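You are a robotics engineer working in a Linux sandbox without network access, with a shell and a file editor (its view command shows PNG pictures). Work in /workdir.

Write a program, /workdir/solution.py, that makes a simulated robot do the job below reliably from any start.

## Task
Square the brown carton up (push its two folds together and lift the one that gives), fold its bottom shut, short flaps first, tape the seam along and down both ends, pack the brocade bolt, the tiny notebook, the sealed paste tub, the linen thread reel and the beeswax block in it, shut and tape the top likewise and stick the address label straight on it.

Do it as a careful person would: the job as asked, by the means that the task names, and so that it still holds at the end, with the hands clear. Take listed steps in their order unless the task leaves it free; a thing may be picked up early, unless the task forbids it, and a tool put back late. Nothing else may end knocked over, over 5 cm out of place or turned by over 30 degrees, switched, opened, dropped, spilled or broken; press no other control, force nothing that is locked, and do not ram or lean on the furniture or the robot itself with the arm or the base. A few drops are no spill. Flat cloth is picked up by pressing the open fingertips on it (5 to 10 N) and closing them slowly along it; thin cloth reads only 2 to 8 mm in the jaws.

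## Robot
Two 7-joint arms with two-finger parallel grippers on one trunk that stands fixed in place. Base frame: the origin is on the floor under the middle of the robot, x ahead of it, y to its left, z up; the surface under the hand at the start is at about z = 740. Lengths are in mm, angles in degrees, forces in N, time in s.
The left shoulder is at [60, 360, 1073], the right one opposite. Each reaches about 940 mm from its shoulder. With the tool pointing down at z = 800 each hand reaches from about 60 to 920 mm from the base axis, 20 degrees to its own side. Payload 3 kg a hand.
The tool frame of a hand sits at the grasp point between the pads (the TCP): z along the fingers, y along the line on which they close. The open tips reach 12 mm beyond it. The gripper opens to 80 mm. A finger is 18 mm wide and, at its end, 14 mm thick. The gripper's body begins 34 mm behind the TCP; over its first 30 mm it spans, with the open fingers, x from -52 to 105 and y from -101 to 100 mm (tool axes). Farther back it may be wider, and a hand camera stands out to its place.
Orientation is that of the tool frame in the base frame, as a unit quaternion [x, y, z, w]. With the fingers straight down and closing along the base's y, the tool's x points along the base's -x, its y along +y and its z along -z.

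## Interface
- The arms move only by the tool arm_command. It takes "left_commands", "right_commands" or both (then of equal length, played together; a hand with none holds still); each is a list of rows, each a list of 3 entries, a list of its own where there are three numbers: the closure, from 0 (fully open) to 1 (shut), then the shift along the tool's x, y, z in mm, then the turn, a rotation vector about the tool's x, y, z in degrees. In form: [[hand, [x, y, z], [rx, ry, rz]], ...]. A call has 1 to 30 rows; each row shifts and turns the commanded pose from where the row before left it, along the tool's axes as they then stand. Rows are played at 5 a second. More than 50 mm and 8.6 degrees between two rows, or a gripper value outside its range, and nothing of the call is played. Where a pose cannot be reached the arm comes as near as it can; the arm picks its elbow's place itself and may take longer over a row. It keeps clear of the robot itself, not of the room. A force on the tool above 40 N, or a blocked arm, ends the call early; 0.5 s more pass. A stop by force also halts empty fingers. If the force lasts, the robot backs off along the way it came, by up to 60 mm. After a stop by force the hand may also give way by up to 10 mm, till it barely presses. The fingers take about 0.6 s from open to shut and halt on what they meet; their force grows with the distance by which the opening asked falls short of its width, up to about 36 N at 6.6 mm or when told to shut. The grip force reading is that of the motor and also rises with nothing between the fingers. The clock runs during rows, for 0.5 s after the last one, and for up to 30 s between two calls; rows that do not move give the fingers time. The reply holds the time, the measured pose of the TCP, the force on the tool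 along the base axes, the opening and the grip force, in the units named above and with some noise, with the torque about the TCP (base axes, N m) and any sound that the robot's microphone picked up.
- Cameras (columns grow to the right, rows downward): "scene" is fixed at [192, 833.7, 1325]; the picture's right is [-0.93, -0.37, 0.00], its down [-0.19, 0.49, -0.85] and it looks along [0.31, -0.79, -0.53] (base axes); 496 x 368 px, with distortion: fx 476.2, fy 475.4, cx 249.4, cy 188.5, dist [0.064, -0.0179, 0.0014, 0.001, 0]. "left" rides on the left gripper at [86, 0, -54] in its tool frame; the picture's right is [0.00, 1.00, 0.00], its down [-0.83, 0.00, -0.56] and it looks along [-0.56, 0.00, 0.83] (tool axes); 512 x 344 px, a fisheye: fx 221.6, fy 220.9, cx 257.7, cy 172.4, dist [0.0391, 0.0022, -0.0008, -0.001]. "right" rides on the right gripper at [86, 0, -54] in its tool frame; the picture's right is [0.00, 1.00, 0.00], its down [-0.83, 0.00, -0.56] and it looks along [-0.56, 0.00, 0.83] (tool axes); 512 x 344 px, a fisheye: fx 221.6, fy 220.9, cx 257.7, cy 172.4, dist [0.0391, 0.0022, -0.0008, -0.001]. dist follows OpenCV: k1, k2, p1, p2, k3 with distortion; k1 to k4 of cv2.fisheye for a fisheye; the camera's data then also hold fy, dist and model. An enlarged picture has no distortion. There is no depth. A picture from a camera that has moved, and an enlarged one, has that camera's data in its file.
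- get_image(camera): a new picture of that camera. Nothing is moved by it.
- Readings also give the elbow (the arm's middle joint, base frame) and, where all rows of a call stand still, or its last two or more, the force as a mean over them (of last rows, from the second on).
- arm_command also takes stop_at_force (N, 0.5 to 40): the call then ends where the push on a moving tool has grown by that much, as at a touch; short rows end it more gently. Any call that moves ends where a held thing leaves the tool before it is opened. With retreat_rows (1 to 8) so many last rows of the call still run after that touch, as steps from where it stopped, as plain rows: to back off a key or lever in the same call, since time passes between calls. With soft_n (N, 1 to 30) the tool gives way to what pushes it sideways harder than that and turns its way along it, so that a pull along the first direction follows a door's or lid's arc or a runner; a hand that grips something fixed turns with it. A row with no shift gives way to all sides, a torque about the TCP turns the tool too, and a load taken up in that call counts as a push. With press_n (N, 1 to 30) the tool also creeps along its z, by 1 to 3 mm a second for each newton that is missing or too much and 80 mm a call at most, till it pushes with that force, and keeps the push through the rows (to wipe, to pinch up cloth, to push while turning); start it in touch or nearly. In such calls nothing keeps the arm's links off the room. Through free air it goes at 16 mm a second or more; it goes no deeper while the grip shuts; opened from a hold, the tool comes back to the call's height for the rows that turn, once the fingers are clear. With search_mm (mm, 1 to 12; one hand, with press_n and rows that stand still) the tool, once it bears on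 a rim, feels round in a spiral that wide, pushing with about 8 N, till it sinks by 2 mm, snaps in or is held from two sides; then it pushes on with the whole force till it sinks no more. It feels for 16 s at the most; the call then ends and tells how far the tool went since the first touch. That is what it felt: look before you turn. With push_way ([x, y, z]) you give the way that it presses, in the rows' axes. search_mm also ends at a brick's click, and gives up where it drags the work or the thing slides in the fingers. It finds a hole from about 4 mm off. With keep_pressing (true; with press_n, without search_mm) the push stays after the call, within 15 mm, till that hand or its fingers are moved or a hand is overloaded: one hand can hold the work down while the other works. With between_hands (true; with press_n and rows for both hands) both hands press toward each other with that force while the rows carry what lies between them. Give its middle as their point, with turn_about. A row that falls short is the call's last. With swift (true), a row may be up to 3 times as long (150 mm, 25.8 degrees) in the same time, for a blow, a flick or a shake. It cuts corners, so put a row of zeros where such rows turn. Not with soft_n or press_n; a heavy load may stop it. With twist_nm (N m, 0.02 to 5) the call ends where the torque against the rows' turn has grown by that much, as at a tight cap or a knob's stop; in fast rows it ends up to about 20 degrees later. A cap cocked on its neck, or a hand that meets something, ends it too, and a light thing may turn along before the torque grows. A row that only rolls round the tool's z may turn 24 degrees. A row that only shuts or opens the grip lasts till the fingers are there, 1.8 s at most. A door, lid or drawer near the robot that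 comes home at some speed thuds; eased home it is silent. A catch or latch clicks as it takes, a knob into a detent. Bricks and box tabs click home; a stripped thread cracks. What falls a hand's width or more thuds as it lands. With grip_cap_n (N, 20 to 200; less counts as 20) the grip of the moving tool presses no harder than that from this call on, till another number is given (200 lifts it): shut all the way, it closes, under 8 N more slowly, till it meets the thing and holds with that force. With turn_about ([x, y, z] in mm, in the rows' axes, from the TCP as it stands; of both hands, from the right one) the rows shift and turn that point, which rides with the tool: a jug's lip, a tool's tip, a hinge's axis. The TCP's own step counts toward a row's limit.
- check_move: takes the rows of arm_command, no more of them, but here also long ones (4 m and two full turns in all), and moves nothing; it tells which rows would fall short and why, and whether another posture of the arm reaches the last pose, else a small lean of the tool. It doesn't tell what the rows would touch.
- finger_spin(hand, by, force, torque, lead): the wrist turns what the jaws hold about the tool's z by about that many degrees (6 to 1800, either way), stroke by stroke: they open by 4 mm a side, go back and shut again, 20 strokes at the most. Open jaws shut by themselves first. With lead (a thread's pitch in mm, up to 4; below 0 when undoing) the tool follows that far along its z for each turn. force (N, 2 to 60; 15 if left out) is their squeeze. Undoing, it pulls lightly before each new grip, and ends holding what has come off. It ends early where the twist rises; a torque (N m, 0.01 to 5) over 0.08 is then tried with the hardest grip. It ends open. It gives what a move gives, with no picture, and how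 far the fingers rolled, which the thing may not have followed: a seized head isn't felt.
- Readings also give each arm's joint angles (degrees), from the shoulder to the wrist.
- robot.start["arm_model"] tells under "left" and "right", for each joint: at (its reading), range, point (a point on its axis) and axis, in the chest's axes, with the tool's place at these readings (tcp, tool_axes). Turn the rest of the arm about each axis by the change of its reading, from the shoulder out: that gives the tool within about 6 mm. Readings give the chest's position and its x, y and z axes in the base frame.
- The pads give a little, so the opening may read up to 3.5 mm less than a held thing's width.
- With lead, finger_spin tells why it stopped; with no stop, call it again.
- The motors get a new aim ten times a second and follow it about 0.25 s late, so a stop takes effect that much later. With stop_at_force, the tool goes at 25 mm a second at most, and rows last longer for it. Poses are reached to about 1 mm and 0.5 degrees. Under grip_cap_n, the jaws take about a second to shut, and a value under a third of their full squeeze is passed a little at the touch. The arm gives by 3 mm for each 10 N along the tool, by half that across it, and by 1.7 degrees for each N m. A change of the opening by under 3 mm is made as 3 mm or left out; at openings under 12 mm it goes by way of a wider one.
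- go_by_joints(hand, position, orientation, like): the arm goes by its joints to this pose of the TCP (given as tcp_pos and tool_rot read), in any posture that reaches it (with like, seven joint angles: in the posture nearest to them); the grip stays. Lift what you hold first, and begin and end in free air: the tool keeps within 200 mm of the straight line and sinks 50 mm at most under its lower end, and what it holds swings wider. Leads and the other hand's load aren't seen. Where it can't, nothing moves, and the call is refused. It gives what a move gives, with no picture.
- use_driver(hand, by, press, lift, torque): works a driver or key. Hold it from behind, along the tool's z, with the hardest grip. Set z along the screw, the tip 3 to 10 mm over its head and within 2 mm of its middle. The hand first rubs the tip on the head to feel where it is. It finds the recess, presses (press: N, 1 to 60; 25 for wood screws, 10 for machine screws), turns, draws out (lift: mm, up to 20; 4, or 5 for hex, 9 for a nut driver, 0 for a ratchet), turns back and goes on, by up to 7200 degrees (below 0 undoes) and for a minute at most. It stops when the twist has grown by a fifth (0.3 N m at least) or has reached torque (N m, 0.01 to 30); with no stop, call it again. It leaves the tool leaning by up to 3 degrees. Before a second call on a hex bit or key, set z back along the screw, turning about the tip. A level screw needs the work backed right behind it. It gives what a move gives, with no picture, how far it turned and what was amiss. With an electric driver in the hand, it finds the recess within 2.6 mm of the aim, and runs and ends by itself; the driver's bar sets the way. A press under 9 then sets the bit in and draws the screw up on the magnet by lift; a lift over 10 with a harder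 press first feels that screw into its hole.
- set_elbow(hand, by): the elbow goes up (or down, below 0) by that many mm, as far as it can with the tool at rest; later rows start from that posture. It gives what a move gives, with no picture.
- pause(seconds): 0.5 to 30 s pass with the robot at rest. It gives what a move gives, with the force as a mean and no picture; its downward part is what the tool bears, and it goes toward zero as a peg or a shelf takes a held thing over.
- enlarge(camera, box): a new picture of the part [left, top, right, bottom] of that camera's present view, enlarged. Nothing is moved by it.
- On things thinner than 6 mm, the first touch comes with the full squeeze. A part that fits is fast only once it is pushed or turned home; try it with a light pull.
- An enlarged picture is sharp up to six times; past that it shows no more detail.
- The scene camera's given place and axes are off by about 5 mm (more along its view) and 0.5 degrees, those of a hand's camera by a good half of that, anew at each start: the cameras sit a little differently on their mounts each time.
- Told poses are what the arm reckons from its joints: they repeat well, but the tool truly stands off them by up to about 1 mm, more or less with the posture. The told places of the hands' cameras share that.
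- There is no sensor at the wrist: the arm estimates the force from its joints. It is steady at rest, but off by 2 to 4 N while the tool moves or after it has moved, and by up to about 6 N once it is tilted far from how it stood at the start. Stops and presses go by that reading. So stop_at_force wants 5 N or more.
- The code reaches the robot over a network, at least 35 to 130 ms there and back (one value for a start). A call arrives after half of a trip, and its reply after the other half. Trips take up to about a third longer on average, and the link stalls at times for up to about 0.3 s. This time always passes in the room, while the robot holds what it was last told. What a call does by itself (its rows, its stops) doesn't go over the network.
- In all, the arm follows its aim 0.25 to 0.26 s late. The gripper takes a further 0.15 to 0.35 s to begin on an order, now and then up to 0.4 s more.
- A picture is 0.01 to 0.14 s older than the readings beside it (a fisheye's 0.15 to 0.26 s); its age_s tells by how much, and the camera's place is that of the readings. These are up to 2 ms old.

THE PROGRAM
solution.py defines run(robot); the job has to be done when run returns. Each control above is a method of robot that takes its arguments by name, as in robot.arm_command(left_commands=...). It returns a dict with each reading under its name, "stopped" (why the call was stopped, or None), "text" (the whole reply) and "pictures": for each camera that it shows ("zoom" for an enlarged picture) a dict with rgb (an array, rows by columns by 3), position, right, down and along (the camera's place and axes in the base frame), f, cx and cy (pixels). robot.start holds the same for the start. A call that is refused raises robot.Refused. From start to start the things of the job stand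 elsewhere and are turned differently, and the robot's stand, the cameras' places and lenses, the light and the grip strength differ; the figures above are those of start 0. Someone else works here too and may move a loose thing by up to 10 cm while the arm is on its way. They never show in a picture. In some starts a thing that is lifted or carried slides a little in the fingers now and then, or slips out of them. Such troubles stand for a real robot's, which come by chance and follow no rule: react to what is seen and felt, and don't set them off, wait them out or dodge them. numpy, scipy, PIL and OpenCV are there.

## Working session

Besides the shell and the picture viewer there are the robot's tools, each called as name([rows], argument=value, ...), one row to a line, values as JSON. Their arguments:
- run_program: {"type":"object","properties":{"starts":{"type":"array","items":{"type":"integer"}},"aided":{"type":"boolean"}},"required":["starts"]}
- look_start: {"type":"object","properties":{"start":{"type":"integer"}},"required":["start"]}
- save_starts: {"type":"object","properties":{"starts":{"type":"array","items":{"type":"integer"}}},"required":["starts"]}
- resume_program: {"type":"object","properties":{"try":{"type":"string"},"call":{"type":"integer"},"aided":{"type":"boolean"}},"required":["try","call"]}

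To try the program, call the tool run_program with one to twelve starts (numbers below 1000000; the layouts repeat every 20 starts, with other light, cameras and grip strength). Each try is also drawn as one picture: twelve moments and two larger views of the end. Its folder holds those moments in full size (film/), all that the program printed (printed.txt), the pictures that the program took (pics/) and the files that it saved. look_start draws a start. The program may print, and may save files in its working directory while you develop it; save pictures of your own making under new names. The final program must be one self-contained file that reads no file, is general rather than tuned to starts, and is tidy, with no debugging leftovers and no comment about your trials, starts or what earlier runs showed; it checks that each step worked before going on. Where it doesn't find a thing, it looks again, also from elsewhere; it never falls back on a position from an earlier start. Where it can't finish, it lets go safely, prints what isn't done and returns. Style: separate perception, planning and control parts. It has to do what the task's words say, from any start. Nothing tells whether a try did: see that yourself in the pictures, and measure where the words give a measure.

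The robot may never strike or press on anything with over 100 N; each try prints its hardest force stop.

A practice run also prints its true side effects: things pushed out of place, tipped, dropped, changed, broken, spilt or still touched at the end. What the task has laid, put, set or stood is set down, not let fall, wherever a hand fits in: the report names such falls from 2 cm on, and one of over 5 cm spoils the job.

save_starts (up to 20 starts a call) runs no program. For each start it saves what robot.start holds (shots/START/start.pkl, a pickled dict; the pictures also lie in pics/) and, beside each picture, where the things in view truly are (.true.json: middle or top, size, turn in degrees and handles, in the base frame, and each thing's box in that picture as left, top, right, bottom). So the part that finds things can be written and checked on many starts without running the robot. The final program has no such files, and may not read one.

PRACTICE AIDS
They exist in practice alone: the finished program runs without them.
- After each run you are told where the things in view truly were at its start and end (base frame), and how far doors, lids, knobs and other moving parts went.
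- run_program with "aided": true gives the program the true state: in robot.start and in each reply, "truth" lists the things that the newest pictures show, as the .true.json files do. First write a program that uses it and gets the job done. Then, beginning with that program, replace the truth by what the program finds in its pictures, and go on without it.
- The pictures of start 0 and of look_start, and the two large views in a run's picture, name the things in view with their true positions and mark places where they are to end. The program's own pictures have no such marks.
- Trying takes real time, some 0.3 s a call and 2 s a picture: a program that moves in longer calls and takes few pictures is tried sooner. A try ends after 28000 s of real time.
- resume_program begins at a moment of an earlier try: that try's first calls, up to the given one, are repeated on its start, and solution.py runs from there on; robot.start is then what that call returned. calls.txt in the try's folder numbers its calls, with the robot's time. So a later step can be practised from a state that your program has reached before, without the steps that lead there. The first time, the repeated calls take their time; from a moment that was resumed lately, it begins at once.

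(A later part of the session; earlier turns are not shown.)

```bash
cd /workdir; cat src/e_poses.py src/f_site.py
```

```text
# =============================================================================
# Planning: the hand poses of each step
#
# A "site" is a frame on the table under the carton's middle, with x along the
# seam (away from the robot). `side` is +1 for the left hand, -1 for the right.
# =============================================================================

HANDS = {"left": 1, "right": -1}
TIP = (0, 0, 12)                        # the fingers' end in the tool frame
FRONT_TIP = (9, 0, 12)                  # its edge on the camera's side
CAMERA = vec(86, 0, -54)
CAMERA_TILT = 34.1
SHOULDER, ARM_LENGTH = vec(60, 360, 1073), 700
WRIST = (88, 207)                       # off the tool's axis, and behind the TCP

RIM, LID = 49.5, 52.0                   # its walls' edge and its shut flaps' face, above its middle
OUTER_LENGTH, OUTER_WIDTH = HALF_LENGTH + BOARD, HALF_WIDTH + BOARD


def down(bearing):
    """Fingers straight down, the camera standing out toward this bearing."""
    return rz(bearing) @ np.diag([1.0, -1.0, -1.0])


def overreach(hand, hand_pose):
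    """By how much the wrist would be farther from the shoulder than the arm comfortably reaches."""
    x, y, z = apply(inverse(hand_pose), SHOULDER * (1, HANDS[hand], 1))
    return math.hypot(math.hypot(x, y) - WRIST[0], z + WRIST[1]) - ARM_LENGTH


def within_reach(hand, hand_pose):
    """The pose, drawn in toward the shoulder as far as need be."""
    inward = unit((SHOULDER * (1, HANDS[hand], 1) - hand_pose[:3, 3]) * (1, 1, 0))
    trials = (pose(inward * distance) @ hand_pose for distance in range(0, 400, 5))
    return next((trial for trial in trials if overreach(hand, trial) <= 0), hand_pose)


def both(hand_pose, *steps):
    """Ways for the two hands from hand_pose(side, *step)."""
    return {hand: [hand_pose(side, *step) for step in steps] for hand, side in HANDS.items()}


def looking(target, distance, direction, bearing, above=12):
    """The pose whose camera sees the target along `direction`, `above` degrees over the picture's middle."""
    rotation = axes(direction, x=(cosd(bearing), sind(bearing), 0)) @ ry(CAMERA_TILT - above)
    return pose(target - unit(direction) * distance - rotation @ CAMERA, rotation)


def survey_pose(side, x=400):
    return pose((x, side * 215, 1190), ry(6) @ down(180))


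def trimming_poses(side, target):
    """Views from three sides, which tell a camera's own offsets from the carton's place."""
    return [looking(target, 310, (forward, -side * inward, -1), side * bearing)
            for forward, inward, bearing in ((0.45, 0.2, 169), (0.15, 0.2, 90), (-0.1, 0.1, 17))]


def viewing_goods(board):
    return looking(board[:3, 3], 340, (0.3, 0, -1), 180, 12)


def watching(side, target, bearing=55, height=430):
    """A view of the carton for the left hand from this bearing, for the right from the opposite one."""
    bearing += 0 if side > 0 else 180
    eye = vec(target[0] + 275 * cosd(bearing), target[1] + 275 * sind(bearing), TABLE_Z + height)
    return looking(target, norm(target - eye), target - eye, bearing)


# Squaring up. `flat` lies under the front wall's middle, with x toward the fold that lifts.

def lifting_fold(angle):
    return vec(HALF_LENGTH + 2 * HALF_WIDTH * cosd(angle) + BOARD * sind(angle), 0,
               BOARD + 2 * HALF_WIDTH * sind(angle) - BOARD * cosd(angle))


def on_low_fold(flat, push, height=1.5):
    """The shut left fingers against the fold that stays down, backing the carton."""
    return put(flat, (-HALF_LENGTH + push, 0, height + 3), down(180), (-9, 0, 9))


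def off_rising_wall(flat, angle):
    """The same, but giving way to the end wall once that has risen as far as the hand."""
    corner = vec(43, 0, 54.5)
    shift = ry(-max(0, angle - 49)) @ corner - corner
    return on_low_fold(flat, shift[0], 1.5 + shift[2])


def on_lifting_fold(flat, angle, push, height=2.5):
    """The shut right fingers against the fold that lifts, pushing toward the other one."""
    fold = lifting_fold(angle)
    point = fold - push * unit(fold + vec(HALF_LENGTH, 0, 0)) + vec(0, 0, height)
    return put(flat, point, ry(-3) @ down(0), (-9, 0, 9))


def over_lifting_fold(flat, angle, push, height):
    """The open right hand with one finger behind the lifted fold and the other on the upper wall."""
    point = (lifting_fold(angle)[0] - push, 0, 2 * BOARD + 2 * HALF_WIDTH * sind(angle) + height)
    return put(flat, point, ry(12) @ down(-90), (0, -40, -5))


# Rolling the carton a quarter turn between the two hands. The frames have x toward the robot's right.

@dataclass(frozen=True)
class Roll:
    half: float         # from the carton's middle to the walls that are squeezed
    heights: tuple      # of its middle, before and after
    lift: float
    grip: tuple         # y and z of the fingers from its middle, before the roll
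    twist: float        # of the hands about the squeeze, before the roll

    def carton(self, start, end, share, lift=0.0):
        height = self.heights[0] + (self.heights[1] - self.heights[0]) * share + lift
        return blend(start, end, share) @ pose((0, 0, height), rx(-90 * share))

    def hand(self, side, carton, push, rise=0.0):
        rotation = rx(self.twist) @ ry(-75 * side) @ down(0 if side > 0 else 180)
        return raised(put(carton, (-side * (self.half - push), *self.grip), rotation, FRONT_TIP), rise)

    def beside(self, side, frame):
        """A hand half way between pointing down and squeezing, well clear of the carton."""
        return put(frame, (-side * (self.half + 120), 0, 310), ry(-45 * side) @ down(-90))


STAND_UP = Roll(OUTER_LENGTH, (OUTER_WIDTH, BOTTOM_UP - 1), 75, (-20, 47), 35)
TIP_OVER = Roll(OUTER_WIDTH, (BOTTOM_UP + 0.5, ON_END), 65, (-45, 20), 40)
SET_UPRIGHT = Roll(OUTER_WIDTH, (ON_END, UPRIGHT + 2), 60, (-28, 45), 80)


def crosswise(site):
    return site @ turned(rz(-90))


def on_standing_flap(site, height):
    """The right hand on the long flap at -y of the carton that stands bottom up."""
    return put(site, (0, -HALF_WIDTH - BOARD / 2, BOTTOM_UP + RIM + 58 + height), down(0))


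# Folding. Heights count from the walls' upper edge, or from the shut flaps' face.

def at_short_flap(side, site, middle, x, height):
    """The open left hand at the far end, the right at the near end; the inner finger does the work."""
    return put(site, (side * x, side * 12, middle + RIM + height), down(90 * side), TIP)


def at_long_flap_edge(side, site, middle, angle, push):
    """The fingers' backs against the free edge of a long flap that stands `angle` outward."""
    point = (0, side * (HALF_WIDTH + 76 * sind(angle) - push), middle + RIM + 1.5 + 76 * cosd(angle))
    return put(site, point, rx(-20 * side) @ down(90 * side), (-9, 0, 0))


def on_long_flap(side, site, middle, x, angle, push, rotation, tips):
    """The hand with the nearest of its `tips` on the outer face of a long flap that stands `angle` inward."""
    flap = pose((x, side * (HALF_WIDTH + BOARD / 2), middle + LID - BOARD / 2), rx(side * angle))
    rotation, centre = flap[:3, :3].T @ rotation, np.mean(tips, 0)
    proud = max(-side * (rotation @ (tip - centre))[1] for tip in tips)
    return put(site @ flap, (0, side * (BOARD / 2 + proud - push), 53), rotation, centre)


def creasing(side, site, middle, angle, push=0):
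    rotation = rx(-side * np.interp(angle, (0, 60), (20, 40))) @ down(90 * side)
    return on_long_flap(side, site, middle, 0, angle, push, rotation, [vec(x, 0, 12) for x in (-9, 9)])


def spreading(side, site, angle, radius=56, rise=0):
    """The shut fingers on the inner face of a top flap that stands `angle` outward."""
    point = (0, side * (HALF_WIDTH + radius * sind(angle)), UPRIGHT + LONG_HINGE - 0.5 + radius * cosd(angle) + rise)
    lean = np.interp(angle, (60, 160), (12, 26))
    return put(site, point, rx(-lean * side) @ down(90 * side), (np.interp(angle, (90, 110), (9, -9)), 0, 12))


ASTRIDE_OPENING = 47


def astride(site, middle, angle, push=0):
    """The left hand across the seam at the near end, its left finger on the left flap."""
    return on_long_flap(1, site, middle, -75, angle, push, down(180), [vec(0, ASTRIDE_OPENING / 2, 12)])


def on_right_flap(site, middle, angle, push=0):
    """The shut right fingers at the far end, leaning away from the left hand."""
    tips = [vec(x, y, 12) for x in (-9, 9) for y in (-13.5, 13.5)]
    return on_long_flap(-1, site, middle, 86, angle, push, ry(15) @ rx(38) @ down(0), tips)


def beside_seam(site, middle, height):
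    """The left hand on the left flap, leaning out of the gun's way."""
    return put(site, (0, 58, middle + LID + height), rx(-40) @ down(90), FRONT_TIP)


# Taping.

GUN_GRIP = pose(HANDLE_GRIP, down(180))         # the right hand in the gun's frame
SHALLOW_GRIP = raised(GUN_GRIP, 12)
ROLLER = vec(141, -50.5, 0)
FAR_PITCH, NEAR_PITCH, CUT_PITCHES = 25, -60, (-52, -47, -43, -40, -37)
TAIL = 56                                       # how far the tape is to reach down each end


def taping(site, middle, x, height, pitch, y=0):
    """The gun's frame, its roller's middle at x and `height`, its handle leaning `pitch` toward +x."""
    rotation = np.column_stack([(-sind(pitch), 0, -cosd(pitch)), (cosd(pitch), 0, -sind(pitch)), (0, -1, 0)])
    return put(site, (x, y, middle + LID + height), rotation, ROLLER)


def off_feeder(gun, board):
    """Where the gun is to lie for the hand to get down around its handle without meeting the label feeder."""
    shortfall = -90 - apply(inverse(board) @ gun @ GUN_GRIP, (0, -101, 0))[1]
    return pose(board[:3, 1] * max(0, shortfall)) @ gun


def viewing_gun(gun):
    return looking(apply(gun, (-25, -45, 10)), 300, (0.25, 0, -1), yaw_of(gun) + 180, 14)


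# The label: taken by the corner that stands off its feeder, and laid on the right flap.

LABEL_ON_GUN = pose((-10, -153.7, LABEL_Z - GUN_Z))
LABEL_PINCH = vec(-41, -32.5, 0)
LABEL_ON_LID = pose((0, -HALF_WIDTH / 2, UPRIGHT + LID))


def on_label(label, slope, height=0, back=0, roll=0):
    """The right hand at the label's corner, pointing along its y and `slope` downward."""
    rotation = ry(-roll) @ axes((0, cosd(slope), -sind(slope)), y=(0, 0, 1))
    return put(label, LABEL_PINCH + (0, 0, height), rotation, (0, 0, 6 + back))


def pressing_label(label, x, y, height):
    return put(label, (x, y, height), rx(-12) @ down(90), FRONT_TIP)


# Packing. The hand fits into the carton only lengthwise; crosswise it stays above the rim.

@dataclass(frozen=True)
class Stowage:
    good: Good
    release: np.ndarray     # the left hand in the site's frame
    depth: float            # of the fingertips below the good's top
    turns: tuple            # the turns of the grip about the good that will do
    offset: float = 0.0     # of the grip from the good's middle
    tilt: float = 0.0

    def grips(self, frame):
        """Each pose of the hand on the good at `frame`, with the good's width between the fingers."""
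        grip = pose((self.offset, 0, self.good.size[2] / 2 + TIP[2] - self.depth), ry(self.tilt) @ down(180))
        return [(frame @ turned(rz(turn)) @ grip, self.good.size[0 if turn % 180 == 90 else 1])
                for turn in self.turns]


FLOOR = 6.5
OVER_RIM = UPRIGHT + LONG_HINGE - 0.5 - 34      # TCP height at which the hand's body meets the rim
ALL_ROUND = tuple(range(0, 360, 30))
STOWAGES = (Stowage(BOLT, pose((48, -17, OVER_RIM + 3), down(180)), 11, (0, 180), offset=56, tilt=17),
            Stowage(NOTEBOOK, pose((8, -16, OVER_RIM + 2), down(180)), 9, (0, 180)),
            Stowage(TUB, pose((0, 44, FLOOR + 37), rx(15) @ down(90)), 14, ALL_ROUND, tilt=15),
            Stowage(WAX, pose((8, -16, OVER_RIM + 4), down(180)), 12, (0, 90, 180, 270)),
            Stowage(REEL, pose((0, 44, FLOOR + 75), down(90)), 14, ALL_ROUND))


# =============================================================================
# Planning: where the carton is to stand, and how to take each good
# =============================================================================

HAND_HULL = np.array(
    [(x, y, z) for x in (-26, 26) for y in (-101, -50, 0, 50, 101) for z in (-34, -108)]
    + [(x, y, z) for x, z in ((96, -47), (108, -65), (-52, -44), (-52, -80)) for y in (-16, 16)]
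    + [(50 * cosd(a), 50 * sind(a), z) for a in range(0, 360, 60) for z in (-150, -200, -250)])
GUN_HULL = np.array([(x, y, z) for z in (-29, 29) for x, y in (
    (-153, -29), (-153, -7), (-19, 9), (-3, 47), (35, 63), (73, 47), (89, 9), (153, -50))])


@dataclass
class Room:
    """What stands around the carton."""
    table: Table
    goods_board: np.ndarray
    gun: np.ndarray

    def clearance(self, points):
        """The least distance of the points from the leaflet, the boards, their loads and the robot's column."""
        x, y, z = points[:, 0], points[:, 1], points[:, 2] - TABLE_Z
        least = np.minimum((self.table.open_to(y) - x) * cosd(24) + z * sind(24), np.hypot(x, y) - 55)
        half_x, half_y = GOODS_BOARD_HALF
        for frame, solids in ((self.goods_board, ((oblong(half_x, half_y), 6), (oblong(half_x - 18, half_y - 18), 44))),
                              (self.gun, ((oblong(170, 145, 1, -75.5), 6), (oblong(65, 11, -88, -18), 50),
                                          (oblong(35, 26, 120, -36), 64), (disc(54, 35, 9), 64),
                                          (oblong(72, 59, 12, -154), 82)))):
            local = apply(inverse(frame), points)
            for outline, top in solids:
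                beside, above = outline(local[:, 0], local[:, 1]), z - top
                inside = np.minimum(np.maximum(beside, above), 0)
                least = np.minimum(least, np.hypot(np.maximum(beside, 0), np.maximum(above, 0)) + inside)
        return float(least.min())


FOOTPRINT = np.array([(OUTER_LENGTH * a, OUTER_WIDTH * b, 0) for a in np.linspace(-1, 1, 9)
                      for b in np.linspace(-1, 1, 5) if abs(a) == 1 or abs(b) == 1])


def swept_points():
    """Groups of points, in the site's frame, that the carton, the hands and the gun will pass."""
    site = pose()
    rolls = [roll.hand(side, roll.carton(crosswise(site), crosswise(site), share), push, rise)
             for roll in (TIP_OVER, SET_UPRIGHT) for side in (1, -1) for share in (0, 1)
             for push, rise in ((4, 0), (-28, 0), (-50, 20))]
    guns = [taping(site, UPRIGHT, x, -TAIL, pitch)
            for x, pitch in ((135, FAR_PITCH), (-130, NEAR_PITCH), (-140, CUT_PITCHES[-1]))]
    label = on_label(LABEL_ON_LID, 5, 18)
    return (FOOTPRINT, np.vstack([apply(hand, HAND_HULL) for hand in rolls]), apply(label, HAND_HULL),
            np.vstack([apply(gun, GUN_HULL) for gun in guns] + [apply(gun @ GUN_GRIP, HAND_HULL) for gun in guns]))


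def off_open_carton(site, hand):
    """How far the low parts of a hand stay from the upright carton with its long flaps spread."""
    points = apply(inverse(site) @ hand, HAND_HULL)
    points = points[points[:, 2] < UPRIGHT + LONG_HINGE + 40]
    return oblong(OUTER_LENGTH, OUTER_WIDTH + FLAP)(points[:, 0], points[:, 1]).min()


def choose_grip(stow, frame, site):
    """The (hand, width, clearance) that keeps clear of the carton, suits the wrist and turns least."""
    def cost(option):
        hand, _, clearance = option
        bearing = wrap(yaw_of(hand), 100)
        return (max(0, 25 - clearance) * 10 + max(0, abs(bearing - 100) - 135) * 20
                + max(0, overreach("left", raised(hand, 40))) * 20 + abs(bearing - wrap(yaw_of(site @ stow.release), 100)))

    return min(((hand, width, off_open_carton(site, hand)) for hand, width in stow.grips(frame)), key=cost)


def choose_site(room, goods):
    """The site where both arms reach all they must and there is the most room."""
    groups = swept_points()

    def cost(site):
        x, y = site[:2, 3]
        gaps = [room.clearance(apply(site, points)) for points in groups]
        gaps += [choose_grip(stow, goods[stow.good.name], site)[2] for stow in STOWAGES if stow.good.name in goods]
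        return (((x - 510) / 25) ** 2 + ((y - 80) / 25) ** 2 + (max(0, room.table.front + 135 - x) / 8) ** 2
                + sum((max(0, 20 - gap) / 3) ** 2 for gap in gaps))

    nearest = max(440, room.table.front + 100)
    return min((level(x, y, TABLE_Z, np.interp(x, (440, 480, 525, 580), (4, 0, 0, -10)))
                for x in np.arange(nearest, max(601, nearest + 1), 8)
                for y in np.arange(np.interp(x, (440, 490, 540, 600), (45, 0, -30, 40)), 171, 8)), key=cost)


def choose_stand(room, site):
    """Where the carton is first stood, crosswise, before it is turned onto its site."""
    def cost(stand):
        shift = norm(stand[:2, 3] - site[:2, 3])
        return shift / 10 + max(0, 20 - room.clearance(apply(stand, FOOTPRINT)))

    return min((level(site[0, 3], site[1, 3] + dy, TABLE_Z, -90) for dy in range(-100, 101, 10)), key=cost)
```

```bash
cd /workdir; cat src/g_arms.py
```

```text
# =============================================================================
# Control: the arms and their cameras
# =============================================================================

OPEN = 80.0
SAFE_Z = 1060.0         # a TCP height at which a hand passes over everything on the table
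WRIST_MIDDLE = 96       # the left hand's bearing in the middle of its wrist's range


def bearing_and_lean(hand_pose):
    """Split a hand's rotation into from_rotvec(lean) @ down(bearing)."""
    z = hand_pose[:3, 2]
    lean = unit(np.cross((0, 0, -1), z)) * math.degrees(math.acos(np.clip(-z[2], -1, 1)))
    return yaw_of(from_rotvec(-lean) @ hand_pose[:3, :3]), lean


def paced(ways, speed, turn, landing=8.0, gain=14.0):
    """One pose a row for each hand, along ways that they cover together; slower at corners and ends."""
    legs = []
    for i in range(len(next(iter(ways.values()))) - 1):
        gaps = np.array([gap(way[i], way[i + 1]) for way in ways.values()])
        length = max(gaps[:, 0].max(), gaps[:, 1].max() * speed / turn)
        if length > 0.05:
            legs.append((i, length, np.array([way[i + 1][:3, 3] - way[i][:3, 3] for way in ways.values()]) / length))
    paces = [gain] + [min(speed, gain / max(1e-3, np.linalg.norm(after[2] - before[2], axis=1).max()))
                      for before, after in zip(legs, legs[1:])] + [landing / 2]
    for k in range(len(legs) - 1, 0, -1):
        paces[k] = min(paces[k], math.sqrt(paces[k + 1] ** 2 + 2 * gain * legs[k][1]))
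    rows = {hand: [] for hand in ways}
    for k, (i, length, _) in enumerate(legs):
        marks = np.linspace(0, length, 41)
        middles = (marks[1:] + marks[:-1]) / 2
        braking = 0.6 * gain if k == len(legs) - 1 else gain
        pace = np.minimum(np.sqrt(paces[k] ** 2 + 2 * gain * middles),
                          np.sqrt(paces[k + 1] ** 2 + 2 * braking * (length - middles)))
        clock = np.concatenate([[0], np.cumsum(np.diff(marks) / np.minimum(pace, speed))])
        count = max(1, math.ceil(clock[-1] - 1e-3))
        for share in np.interp(np.linspace(0, clock[-1], count + 1)[1:], clock, marks) / length:
            for hand, way in ways.items():
                rows[hand].append(blend(way[i], way[i + 1], share))
    return rows


class Arms:
    """Moves the hands through poses in the base frame, and keeps the latest readings."""

    def __init__(self, robot):
        self.robot, self.reading = robot, robot.start
        self.aim = {hand: self.pose(hand) for hand in HANDS}
        self.bearing = {hand: wrap(bearing_and_lean(self.aim[hand])[0], side * WRIST_MIDDLE)
                        for hand, side in HANDS.items()}
        self.asked = dict.fromkeys(HANDS, OPEN)
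        self.sounds = []

    def pose(self, hand):
        return pose(self.reading[hand + "_tcp_pos"], Rotation.from_quat(self.reading[hand + "_tool_rot"]).as_matrix())

    def force(self, hand):
        return vec(*self.reading[hand + "_force"])

    def opening(self, hand):
        return self.reading[hand + "_opening"]

    def call(self, name, **arguments):
        try:
            reply = getattr(self.robot, name)(**arguments)
        except self.robot.Refused as refusal:
            raise Trouble(f"{name} was refused: {refusal}") from None
        if "left_tcp_pos" in reply:
            self.reading = reply
        for line in reply["text"].splitlines():
            if line.startswith("heard:"):
                self.sounds += line[6:].replace(",", " ").split()
        return reply

    def heard(self):
        """The sounds since this was last asked."""
        sounds, self.sounds = self.sounds, []
        return sounds

    def set_aim(self, hand, aim):
        self.aim[hand] = aim
        self.bearing[hand] = wrap(bearing_and_lean(aim)[0], self.bearing[hand])

    def play(self, rows, options, exact):
        """One call with these poses as its rows. False if it ended at the touch that was asked for."""
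        commands, before = {}, dict(self.aim)
        for hand, poses in rows.items():
            steps = [inverse(first) @ second for first, second in zip([before[hand]] + poses, poses)]
            commands[hand + "_commands"] = [
                [1 - self.asked[hand] / OPEN, step[:3, 3].tolist(), to_rotvec(step[:3, :3]).tolist()] for step in steps]
        stopped = self.call("arm_command", **commands, **options)["stopped"]
        short = []
        for hand, poses in rows.items():
            distance, angle = gap(poses[-1], self.pose(hand))
            if stopped or distance > 6 + 0.5 * norm(self.force(hand)) or angle > 6:
                nearest = min(range(len(poses)), key=lambda i: sum(gap(poses[i], self.pose(hand))))
                poses = poses[:nearest + 1] + [self.pose(hand)]
                short.append(hand)
            for aim in poses:
                self.set_aim(hand, aim)
        if stopped and "stop_at_force" in options:
            return False
        require(not stopped, stopped)
        require(not (short and exact), f"the {' and '.join(short)} hand fell short")
        return True

    def move(self, speed=45, turn=8, rest=0, opening=None, options=None, exact=True, **ways):
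        """Take each hand through its pose or poses, at up to `speed` mm and `turn` degrees a row.

        `rest` still rows follow. `opening` is one for all these hands, or a dict by hand.
        Unless the move is `exact`, a hand may end short of its pose.
        """
        ways = {hand: way if isinstance(way, list) else [way] for hand, way in ways.items()}
        if opening is not None:
            self.asked.update(opening if isinstance(opening, dict) else dict.fromkeys(ways, opening))
        count = max(map(len, ways.values()))
        ways = {hand: [self.aim[hand]] + way + way[-1:] * (count - len(way)) for hand, way in ways.items()}
        rows = paced(ways, speed, turn)
        rows = {hand: (rows[hand] + way[-1:] * rest) or way[-1:] for hand, way in ways.items()}
        total = max(map(len, rows.values()))
        return all(self.play({hand: poses[first:first + 30] for hand, poses in rows.items()}, options or {}, exact)
                   for first in range(0, total, 30))

    def jaws(self, hand, opening, rest=1, **options):
        self.move(opening=opening, rest=rest, options=options, **{hand: self.aim[hand]})
        return self.opening(hand)

    def way_over(self, hand, goal, height):
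        """Up, across and down to the goal, the wrist turning the way that its range allows."""
        start = self.aim[hand]
        bearing, lean = bearing_and_lean(goal)
        first = vec(*start[:2, 3], max(start[2, 3], height), self.bearing[hand], *bearing_and_lean(start)[1])
        last = vec(*goal[:2, 3], max(goal[2, 3], height), wrap(bearing, HANDS[hand] * WRIST_MIDDLE), *lean)
        return [within_reach(hand, pose(v[:3], from_rotvec(v[4:]) @ down(v[3])))
                for v in np.linspace(first, last, 4)] + [goal]

    def travel(self, height=SAFE_Z, rest=1, opening=None, exact=True, **goals):
        """Take each hand through free air to its pose, or to the first of its poses and on through them."""
        ways = {}
        for hand, goal in goals.items():
            goal = goal if isinstance(goal, list) else [goal]
            ways[hand] = self.way_over(hand, goal[0], height) + goal[1:]
        self.move(rest=rest, opening=opening, exact=exact, **ways)

    def go_look(self, height=SAFE_Z, opening=None, **goals):
        """Travel as near to these viewing poses as the arms reach."""
        self.travel(height, 1, opening, False, **{hand: within_reach(hand, goal) for hand, goal in goals.items()})

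    def true_up(self):
        """High in free air: forget any drift of the commanded poses, and untwist a shoulder that has wound up."""
        for hand in HANDS:
            here, joints = self.pose(hand), self.reading[hand + "_joint angles"]
            distance, angle = gap(self.aim[hand], here)
            if distance > 3 or angle > 1.2:
                self.set_aim(hand, here)
            if abs(joints[2]) > 65:
                with suppress(Trouble):
                    self.call("go_by_joints", hand=hand, position=here[:3, 3].tolist(),
                              orientation=Rotation.from_matrix(here[:3, :3]).as_quat().tolist(),
                              like=[wrap(joints[0] + joints[2]), 0, 0, joints[3], 0, *joints[5:]])
                    self.set_aim(hand, here)


class Eyes:
    """Takes the hand cameras' pictures, and knows each camera's colour gains and its trim on the mount."""

    def __init__(self, arms):
        self.arms, self.gains, self.trims = arms, {}, {}

    def shoot(self, hand):
        picture = dict(self.arms.call("get_image", camera=hand)["pictures"][hand], opening=self.arms.opening(hand))
        if hand not in self.gains:
            self.gains[hand] = colour_gains(View(picture))
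        return hand, picture

    def views(self, shots):
        return [View(picture, self.trims.get(hand), self.gains[hand]) for hand, picture in shots]

    def look(self, *hands):
        return self.views([self.shoot(hand) for hand in hands])

    def hands(self):
        return [(shape, self.arms.pose(hand)) for hand in HANDS for shape in HAND_SHAPES]
```

```bash
cd /workdir; cat src/h_job.py
```

```text
# =============================================================================
# Control: the steps of the job
# =============================================================================

TRIES = 3
CARRY_Z = 1010.0


class Job:
    """Each step begins with a look, acts, and raises Trouble unless it sees or feels that it worked."""

    def __init__(self, robot):
        self.arms = Arms(robot)
        self.eyes = Eyes(self.arms)
        self.room = self.site = self.label = None
        self.goods = {}                     # where each good was last seen
        self.guesses, self.seen = [], None  # what the carton may be like now, and what it was seen to be
        self.gun = None                     # where the gun belongs
        self.gun_grip = None                # the right hand in the gun's frame, once it has been taken from there

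    def steps(self):
        return [("find the things", self.survey),
                ("square the carton up", self.square),
                ("stand it bottom up", self.stand_up),
                ("turn it lengthwise", self.turn_onto_site),
                ("fold its bottom shut", self.fold),
                ("tape its bottom", self.tape),
                ("tip it onto its end", partial(self.turn_over, TIP_OVER, BOTTOM_UP, ON_END)),
                ("set it upright", partial(self.turn_over, SET_UPRIGHT, ON_END, UPRIGHT)),
                ("spread its top flaps", self.spread),
                *[(f"pack the {stow.good.name}", partial(self.pack, stow)) for stow in STOWAGES],
                ("fold its top shut", self.fold),
                ("tape its top", self.tape),
                ("stick the label on", self.stick_label)]

    def attempt(self, name, step):
        for _ in range(TRIES):
            try:
                step()
                return True
            except Trouble as trouble:
                print(f"Trouble while trying to {name}: {trouble}")
                self.withdraw()
        return False

    def withdraw(self):
        """Let go, and bring both hands back the way their fingers point, and up. The gun is put away first."""
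        arms = self.arms
        for hand in ("right", "left"):
            try:
                if hand == "right" and self.gun_grip is not None and arms.opening(hand) > 15:
                    arms.move(speed=15, exact=False, right=arms.aim[hand] @ pose((35, 0, 0)))
                    self.return_gun()
                if arms.opening(hand) > arms.asked[hand] + 1:
                    arms.jaws(hand, min(OPEN, arms.opening(hand) + 10), 3)
                back = arms.aim[hand] @ pose((0, 0, -35))
                up = within_reach(hand, raised(back, max(0, SAFE_Z - back[2, 3])))
                arms.move(speed=25, rest=1, exact=False, **{hand: [back, up]})
            except Trouble as trouble:
                print(f"Trouble while withdrawing the {hand} hand: {trouble}")

    # Keeping track of the carton.

    def expect(self, *guesses):
        """Say what the carton may be like once the hands have been at it, the intended state first."""
        self.guesses, self.seen = list(guesses), None

    def sight_carton(self, views):
        """The carton as these views show it, or None."""
        carton, found = follow_carton(views, self.guesses, self.eyes.hands())
        self.seen = carton if found.support > 0.55 and found.count > 40 else None
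        if self.seen:
            self.guesses = [carton]
        return self.seen

    def watch(self, *where):
        """Both hands' views of the carton, from opposite sides."""
        self.arms.go_look(**{hand: watching(side, self.guesses[0].middle, *where) for hand, side in HANDS.items()})
        views = self.eyes.look(*HANDS)
        self.sight_carton(views)
        self.arms.true_up()
        return views

    def carton(self):
        """The carton as it is now, looked at from several sides if need be."""
        for bearing in (55, 90, 125):
            if not self.seen:
                self.watch(bearing)
        require(self.seen, "the carton is not to be seen in a known state")
        return self.seen

    # The steps.

    def survey(self):
        arms, eyes = self.arms, self.eyes
        shots = []
        for x in (400, 520, 300):
            arms.go_look(opening=OPEN, **{hand: survey_pose(side, x) for hand, side in HANDS.items()})
            shots += [eyes.shoot(hand) for hand in HANDS]
            views = eyes.views(shots)
            flat, board, gun = find_flat_carton(views), find_goods_board(views), find_gun(views)
            if not any(thing is None for thing in (flat, board, gun)):
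                break
        else:
            raise Trouble("the carton, the goods' board or the tape gun is not to be seen")
        middle = Carton(LYING, flat.values).middle
        aside = {"left": viewing_goods(board), "right": viewing_gun(gun)}
        near = {}
        for hand, other in (("left", "right"), ("right", "left")):
            for view in trimming_poses(HANDS[hand], middle):
                arms.go_look(height=980, **{hand: view, other: aside[other]})
                shots.append(eyes.shoot(hand))
            near[other] = eyes.shoot(other)
        eyes.trims = {}
        eyes.trims, flat = trim_cameras(eyes.views(shots), [hand for hand, _ in shots], flat.values)
        require(flat.support > 0.6, "the views of the flat carton do not agree")
        views = eyes.views(shots + list(near.values()))
        goods_view, gun_view = eyes.views([near["left"], near["right"]])
        self.room = Room(find_table(views), find_goods_board(views), find_gun([gun_view]))
        require(not any(thing is None for thing in vars(self.room).values()), "the table's layout is not clear")
        self.gun, self.label = self.room.gun, self.room.gun @ LABEL_ON_GUN
        self.goods = find_goods([goods_view], self.room.goods_board)
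        self.site = choose_site(self.room, self.goods)
        self.seen = Carton(LYING, vec(*flat.values, 0, 0, 0, 0))
        self.guesses = [self.seen]

    def square(self):
        arms = self.arms
        carton = self.carton()
        if carton.shear < 10:
            for _ in range(TRIES):
                flat = carton.site
                arms.travel(height=950, opening=0, left=on_low_fold(flat, -15, 130),
                            right=on_lifting_fold(flat, carton.shear, -15, 130))
                carton = self.sight_carton(self.eyes.look(*HANDS)) or self.carton()
                if gap(flat, carton.site)[0] < 15:
                    break
            self.expect(carton.bent([SHEAR], 13, 2, 60))
            self.part_walls(carton.site, carton.shear)
            angle = 13
        else:
            angle = carton.shear
            arms.travel(opening={"left": 0, "right": OPEN}, left=raised(off_rising_wall(carton.site, angle), 150),
                        right=over_lifting_fold(carton.site, angle, -8, 150))
        self.expect(carton.bent([SHEAR], 83, 2, 110))
        self.raise_wall(carton.site, angle)
        require(self.carton().shear > 65, "the carton fell flat again")

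    def part_walls(self, flat, angle):
        """Push the two folds together and lift the one that gives, till the walls stay apart."""
        arms = self.arms
        arms.move(left=[on_low_fold(flat, -8, 4), on_low_fold(flat, -3)], rest=1,
                  right=[on_lifting_fold(flat, angle, -8, 5), on_lifting_fold(flat, angle, -3)])
        steps = ((2, 2.5), (5.5, 2.5), (5.5, 11), (11, 11), (16, 7), (20, 5), (26, 4), (32, 4), (38, 4))
        arms.move(speed=8, left=[on_low_fold(flat, push) for _, push in steps],
                  right=[on_lifting_fold(flat, max(angle, step), push) for step, push in steps])
        arms.move(left=on_low_fold(flat, 0),
                  right=[on_lifting_fold(flat, *step) for step in ((28, 2), (18, 0), (12, -8))])

    def raise_wall(self, flat, angle):
        """Carry the lifted fold up and well past square, and hold it there: the card springs back."""
        arms = self.arms

        def holding(at):
            return over_lifting_fold(flat, at, 2, np.interp(at, (40, 60), (3, -1)))

        arms.move(opening={"right": OPEN}, left=off_rising_wall(flat, angle),
                  right=[over_lifting_fold(flat, angle, -8, height) for height in (70, 3)])
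        angles = [angle, *np.arange(5 * (angle // 5) + 10, 101, 5)]
        arms.move(left=[off_rising_wall(flat, at) for at in angles], right=[holding(at) for at in angles])
        away = pose(flat[:3, 0] * -25 + (0, 0, 25)) @ arms.aim["left"]
        arms.move(left=[away, put(flat, (-330, 0, 250), down(180))])
        arms.move(right=[holding(at) for at in range(105, 131, 5)], rest=30)
        arms.move(speed=25, right=[holding(at) for at in range(125, 89, -5)]
                  + [pose(flat[:3, 0] * out + (0, 0, up)) @ holding(90) for out, up in ((30, 8), (60, 60))])

    def roll(self, roll, start, end):
        """Squeeze the carton between the hands, lift it, roll it a quarter turn and set it down."""
        arms = self.arms

        def hands(*steps):
            return both(roll.hand, *[(roll.carton(start, end, share, lift), push, rise)
                                     for share, lift, push, rise in steps])

        arms.travel(opening=30, rest=0, **both(roll.beside, (start,)))
        arms.move(rest=1, **hands((0, 0, -50, 100), (0, 0, -28, 0)))
        arms.move(speed=10, rest=2, **hands((0, 0, 4, 0)))
        lift = roll.lift
        arms.move(speed=30, turn=7, **hands((0, lift / 2, 4, 0), (0.3, lift, 4, 0), (0.7, 0.9 * lift, 4, 0), (1, 20, 4, 0)))
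        arms.move(speed=20, rest=1, **hands((1, 0, 4, 0)))
        away = hands((1, 0, -15, 0), (1, 0, -50, 20), (1, 0, -70, 130))
        arms.move(**{hand: away[hand] + [roll.beside(side, end)] for hand, side in HANDS.items()})

    def stand_up(self):
        carton = self.carton()
        if carton.stance == LYING:
            stand = choose_stand(self.room, self.site)
            self.expect(carton.moved(stand, BOTTOM_UP).bent([SHEAR], carton.shear, 60, 100),
                        carton.bent([SHEAR], carton.shear, 40, 110))
            grip_height = STAND_UP.heights[0] + STAND_UP.grip[1]
            self.roll(STAND_UP, carton.site @ pose((grip_height * cosd(carton.shear) / sind(carton.shear), 0, 0)), stand)
        require(self.carton().stance == BOTTOM_UP, "the carton does not stand")

    def off_site(self, carton):
        distance, angle = gap(carton.site, self.site)
        return distance > 18 or angle > 6

    def turn_onto_site(self):
        """Take the carton by a standing flap, and turn it so that its seam runs away from the robot."""
        arms = self.arms
        carton = self.carton()
        if self.off_site(carton):
            start = carton.site
            arms.travel(opening={"right": 40}, right=[on_standing_flap(start, 60), on_standing_flap(start, 0)])
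            self.expect(carton.moved(self.site).bent([SHEAR], carton.shear, 60, 100), carton)
            require(arms.jaws("right", 0) > 0.8, "the fingers missed the flap")
            arms.move(turn=7, rest=1, right=[on_standing_flap(blend(start, self.site, share), 12)
                                             for share in np.linspace(0, 1, 7)] + [on_standing_flap(self.site, 0)])
            arms.jaws("right", 30)
            arms.move(right=on_standing_flap(self.site, 60))
        require(not self.off_site(self.carton()), "the carton is not on its site")

    def fold(self):
        if self.carton().flaps(LONG_FLAPS).max() < 15:
            self.fold_short_flaps()
        self.crease_long_flaps()

    def fold_short_flaps(self):
        """Bend both short flaps in, far past level, so that they stay down."""
        arms = self.arms
        carton = self.carton()
        hands = partial(both, lambda side, x, height: at_short_flap(side, carton.site, carton.stance, x, height))
        wide = 180 - 55 * sind(min(0, carton.flaps(SHORT_FLAPS).min()))
        self.expect(carton.bent(SHORT_FLAPS, 90, -10, 110).bent([SHEAR], 90, 80, 100))
        arms.travel(opening=OPEN, rest=0, **hands((wide, 130), (wide, 52)))
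        arms.move(speed=12, **hands((165, 52), (135, 48), (119, 35), (119, -36), (137, -36)))
        arms.call("pause", seconds=5)
        arms.move(**hands((119, -20), (119, 110)))
        require(self.carton().flaps(SHORT_FLAPS).min() > 65, "a short flap stands up again")

    def crease_long_flaps(self):
        """Bend both long flaps in at once, raising them first if they are spread. They spring half way back."""
        arms = self.arms
        carton = self.carton()
        hands = partial(both, lambda side, *step: creasing(side, carton.site, carton.stance, *step))
        edges = partial(both, lambda side, *step: at_long_flap_edge(side, carton.site, carton.stance, *step))
        outward = min(90, -carton.flaps(LONG_FLAPS).min())
        self.expect(carton.bent(LONG_FLAPS, 50 if outward < 20 else 25, -95, 90))
        if outward < 20:
            arms.travel(opening=OPEN, rest=0, **hands((-max(0, outward), -18)))
        else:
            arms.travel(opening=OPEN, rest=0, **edges((outward, -20)))
            arms.move(speed=12, **edges((outward, -1), *[(angle, 0) for angle in np.linspace(outward, 0, 10)[1:]]))
        arms.move(speed=10, **hands(*[(angle, 0) for angle in range(15, 91, 15)], (90, 6)))
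        arms.call("pause", seconds=4)
        arms.move(speed=25, **hands((70, 0), (45, -8), (20, -25), (0, -50)))
        require(self.carton().flaps(LONG_FLAPS).min() > 8, "a long flap did not take its fold")

    def hold_shut(self, carton):
        """Press both long flaps down with the left hand; if they stand steeply, the right folds one first."""
        arms, site, middle = self.arms, carton.site, carton.stance
        shut = astride(site, middle, 90)
        if carton.flaps(LONG_FLAPS).min() > (38 if middle == BOTTOM_UP else 62):
            arms.go_look(right=viewing_gun(self.gun))
            arms.travel(opening=OPEN, rest=0, left=raised(shut, 70))
            arms.move(speed=14, left=raised(shut, 16))
            arms.jaws("left", ASTRIDE_OPENING, 2)
            arms.move(speed=7, rest=2, left=raised(shut, -8))
        else:
            arc = [(angle, 0) for angle in range(15, 91, 15)]
            arms.travel(opening={"left": ASTRIDE_OPENING, "right": 0}, rest=0,
                        left=raised(astride(site, middle, 0, -110), 90), right=on_right_flap(site, middle, 0, -25))
            arms.move(speed=11, right=[on_right_flap(site, middle, *step) for step in (*arc, (90, 4))])
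            arms.move(left=astride(site, middle, 0, -25))
            arms.move(speed=11, left=[astride(site, middle, *step) for step in arc[:-1]])
            arms.move(speed=7, rest=2, left=[shut, raised(shut, -8)])
            arms.move(right=[on_right_flap(site, middle, 90, -40), pose((0, -90, 130)) @ arms.aim["right"]])
        require(8 < arms.force("left")[2] < 36, "the flaps do not lie as they should under the left hand")

    def reach_for_gun(self):
        """Bring the right hand over the gun's handle, looking till it stays put. Gives the gun's frame."""
        arms, gun = self.arms, self.gun
        for _ in range(TRIES):
            arms.go_look(opening=44, right=viewing_gun(gun))
            found = find_gun(self.eyes.look("right"))
            if found is None:
                arms.go_look(right=survey_pose(-1))
                found = find_gun(self.eyes.look("right"))
                require(found is not None, "the tape gun is not to be seen")
            moved, gun = gap(found, gun)[0], found
            if moved < 40:
                arms.travel(height=900, right=raised(gun @ GUN_GRIP, 45))
                found = follow_handle(self.eyes.look("right"), gun)
                if found is not None and abs(apply(inverse(gun) @ found, HANDLE_GRIP)[1] - HANDLE_GRIP[1]) < 5:
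                    return gun
        raise Trouble("the tape gun does not stay put")

    def grip_gun(self, hand):
        require(self.arms.move(right=hand, options={"stop_at_force": 12}), "the fingers met something beside the gun")
        require(20 < self.arms.jaws("right", 0) < 24, "the fingers missed the gun's handle")

    def shift_gun(self, start, end):
        """Move the gun a little way over its board, by the top of its handle."""
        if gap(start, end)[0] > 3:
            self.grip_gun(start @ SHALLOW_GRIP)
            self.arms.move(speed=12, rest=1, right=[raised(gun @ SHALLOW_GRIP, height)
                                                    for gun, height in ((start, 3), (end, 3), (end, 0))])
            self.arms.jaws("right", 44, 2)

    def take_gun(self):
        gun = self.reach_for_gun()
        if self.gun_grip is None:
            self.gun = gun
        self.shift_gun(gun, off_feeder(gun, self.room.gun))
        self.grip_gun(off_feeder(gun, self.room.gun) @ GUN_GRIP)
        self.gun_grip = GUN_GRIP

    def check_gun(self):
        """See how the gun sits in the fingers, and allow for it if it has slid."""
        hand = self.arms.pose("right")
        gun = follow_handle(self.eyes.look("right"), hand @ inverse(self.gun_grip))
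        require(gun is not None and 20 < self.arms.opening("right") < 25, "the gun is not in the fingers as it should be")
        x, _, z = (inverse(gun) @ hand)[:3, 3]
        grip = pose((x, HANDLE_GRIP[1], z), ry(to_rotvec((inverse(gun) @ hand)[:3, :3] @ down(180).T)[1]) @ down(180))
        if max(gap(grip, self.gun_grip)) > 2.5:
            self.gun_grip = grip
        require(max(gap(grip, GUN_GRIP)) < 16, "the gun has slid far in the fingers")

    def return_gun(self):
        arms, rest = self.arms, off_feeder(self.gun, self.room.gun)
        here, hand = arms.aim["right"], rest @ self.gun_grip
        arms.move(right=[raised(here, max(0, 1100 - here[2, 3])), raised(hand, 250), raised(hand, 25)])
        arms.move(right=raised(hand, 0.5), options={"stop_at_force": 15})
        self.gun_grip = None
        arms.jaws("right", 44, 2)
        self.shift_gun(rest, self.gun)
        arms.move(right=raised(arms.aim["right"], 120))

    def lay_tape(self, site, middle):
        """One strip: up the far end, along the seam and down the near end, where the blade cuts it."""
        arms = self.arms

        def gun(*steps):
            return [taping(site, middle, *step) @ self.gun_grip for step in steps]

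        def check(where):
            require(20 < arms.opening("right") < 25, f"the gun has shifted in the fingers {where}")
            require(arms.heard()[-1:] == ["rip"], f"no tape ran off the roll {where}")

        arms.move(rest=1, right=[raised(arms.aim["right"], 200)] + gun((130, 100, 20, -200), (155, 25, FAR_PITCH)))
        self.check_gun()
        arms.move(right=gun((155, 25, FAR_PITCH), (133, -TAIL - 12, FAR_PITCH)))
        arms.heard()
        arms.move(speed=8, rest=1, right=gun((117, -TAIL, FAR_PITCH)))
        arms.move(speed=10, right=gun((117, -10, FAR_PITCH)))
        arms.move(speed=8, turn=5, right=gun((117, 4, FAR_PITCH), (116, 17, FAR_PITCH), (106, 17, 0)))
        arms.move(speed=8, turn=4, rest=1, right=gun((105, 8, 0), (80, 8, 0)))
        check("at the far end")
        arms.move(left=[raised(arms.aim["left"], 68), pose(site[:3, 1] * 60) @ beside_seam(site, middle, 70),
                        beside_seam(site, middle, 10)])
        arms.move(speed=8, rest=1, left=beside_seam(site, middle, -9))
        arms.move(speed=15, rest=1, right=gun((50, 9, -15), (-110, 9, -15)))
        check("along the seam")
        arms.move(speed=10, turn=7, right=gun((-116, 17, -20), (-122, 17, NEAR_PITCH), (-130, 8, NEAR_PITCH),
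                                              (-130, -4, NEAR_PITCH)))
        arms.move(speed=6, rest=1, right=gun((-117, -6, NEAR_PITCH)))
        arms.move(speed=8, rest=1, right=gun((-117, -TAIL - 2, NEAR_PITCH)))
        check("at the near end")
        for pitch in CUT_PITCHES:
            arms.move(speed=6, rest=1, right=gun((-117, -TAIL - 2, pitch)))
            if "snap" in arms.heard():
                break
        arms.move(speed=8, right=gun((-140, -TAIL - 2, pitch)))
        arms.move(right=gun((-145, 50, -20), (0, 100, 0, -250)))

    def tape(self):
        carton = self.carton()
        self.expect(carton.bent(LONG_FLAPS, SHUT, 0, 90))
        self.hold_shut(carton)
        self.take_gun()
        self.lay_tape(carton.site, carton.stance)
        self.arms.move(left=pose((0, 30, 100)) @ self.arms.aim["left"])
        self.return_gun()
        self.watch(25, carton.stance + LID + 200)
        require(self.carton().flaps(LONG_FLAPS).min() > 62, "the tape does not hold the flaps down")

    def turn_over(self, roll, before, after):
        carton = self.carton()
        if carton.stance == before:
            rolled = carton.moved(self.site, after)
            if after == UPRIGHT:
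                rolled = rolled.bent([SHEAR], 180 - carton.shear).bent(LONG_FLAPS + SHORT_FLAPS, 0, -30, 30)
            self.expect(rolled, carton)
            self.roll(roll, crosswise(carton.site), crosswise(self.site))
        require(self.carton().stance == after, "the carton did not roll over")

    def spread(self):
        """Bend the long top flaps out and down, so that they stay out of the hand's way."""
        arms = self.arms
        carton = self.carton()
        hands = partial(both, lambda side, *step: spreading(side, carton.site, *step))
        inward = max(0, carton.flaps(LONG_FLAPS).max()) + 12
        self.expect(carton.bent(LONG_FLAPS, -90, -120, 20))
        arms.travel(opening=0, rest=0, **hands((-inward, 56, 70), (-inward,)))
        arms.move(speed=13, **hands(*[(angle,) for angle in range(0, 151, 10)]))
        arms.call("pause", seconds=4)
        arms.move(speed=25, **hands((120,), (90,), (90, 56, 120)))
        require(self.carton().flaps(LONG_FLAPS).max() < -70, "a long flap stands up again")

    def reach_for(self, stow, site):
        """Bring the left hand close over a good, looking till it stays put. Gives the grip and its width."""
        arms, good, board = self.arms, stow.good, self.room.goods_board
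        for _ in range(TRIES + 1):
            frame = self.goods.pop(good.name, None)
            if frame is None:
                arms.go_look(height=CARRY_Z, left=viewing_goods(board))
                frame = find_good(self.eyes.look("left"), good, board[:2, 3], (280, 280), self.goods.values())
                if frame is None:
                    continue
            grip, width, _ = choose_grip(stow, frame, site)
            arms.travel(height=CARRY_Z, opening=min(OPEN, width + 26), left=raised(grip, 35))
            found = find_good(self.eyes.look("left"), good, frame[:2, 3], (120, 120), self.goods.values())
            if found is not None and norm(found[:2, 3] - frame[:2, 3]) < 12:
                return min(stow.grips(found), key=lambda option: gap(option[0], grip)[1])
        raise Trouble(f"the {good.name} is not to be seen")

    def pack(self, stow):
        arms, site = self.arms, self.carton().site
        grip, width = self.reach_for(stow, site)
        require(arms.move(left=[raised(grip, 25), grip], options={"stop_at_force": 10}),
                "the fingers met something on their way down")
        require(abs(arms.jaws("left", 0, grip_cap_n=20) - width + 1) < 5, "the fingers missed it")
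        arms.travel(height=CARRY_Z, left=raised(site @ stow.release, 150))
        self.expect(*self.guesses)
        release = (self.sight_carton(self.eyes.look("right")) or self.carton()).site @ stow.release
        arms.travel(height=release[2, 3] + 150, rest=0, left=raised(release, 25))
        arms.move(left=release, options={"stop_at_force": 10})
        require(arms.opening("left") > width - 8, "it slipped out of the fingers")
        arms.jaws("left", width + 7, 3)
        arms.move(rest=1, left=raised(release, CARRY_Z - release[2, 3]))
        self.eyes.look("left")

    def stick_label(self):
        arms = self.arms
        carton = self.carton()
        arms.go_look(opening={"left": 0, "right": 30}, right=viewing_gun(self.label @ inverse(LABEL_ON_GUN)))
        label = find_label(self.eyes.look("right"), self.label)
        require(label is not None, "the label is not to be seen")
        self.label = label
        arms.travel(height=960, rest=0, right=[on_label(label, 27, 50, 50), on_label(label, 27, 0, 30)])
        arms.move(speed=10, rest=1, right=on_label(label, 27))
        arms.jaws("right", 0)
        arms.move(speed=6, right=[on_label(label @ pose((0, y, 0)), slope, height)
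                                  for slope, y, height in ((27, 0, 4), (24, 0, 10), (24, 2, 20), (22, 5, 32), (18, 5, 50), (10, 0, 90))])
        place = carton.site @ LABEL_ON_LID
        self.expect(carton)
        arms.move(rest=3, opening={"left": 0}, left=pressing_label(place, 30, 190, 150),
                  right=[on_label(label, 5, 170), on_label(place, 5, 90, 0, 15), on_label(place, 5, 45, 0, 15)])
        arms.move(speed=6, turn=4, rest=2, right=[on_label(place, 5, 22, 0, 15), on_label(place, 5, 18)])
        arms.move(left=[pressing_label(place, 25, 17, height) for height in (60, 20)])
        arms.move(speed=6, rest=2, left=pressing_label(place, 25, 17, -3))
        arms.move(opening=14, rest=3, right=on_label(place, 5, 22))
        arms.move(speed=6, right=on_label(place @ pose((0, -40, 0)), 5, 22))
        arms.move(right=on_label(place @ pose((0, -150, 0)), 5, 80))
        for x, y in ((-30, 17), (-30, -22), (30, -22)):
            here = arms.aim["left"]
            arms.move(speed=25, left=[raised(here, 20), pressing_label(place, x, y, 17)])
            arms.move(speed=8, rest=1, left=pressing_label(place, x, y, -3))
        place = self.carton().site @ LABEL_ON_LID
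        label = find_label(self.eyes.look(*HANDS), place)
        require(label is not None, "the label is not on the carton")


def run(robot):
    job = Job(robot)
    steps = job.steps()
    for i, (name, step) in enumerate(steps):
        if not job.attempt(name, step):
            print("Not done: " + ", ".join(name for name, _ in steps[i:]) + ".")
            return
    print("The carton is packed, taped and labelled.")
```

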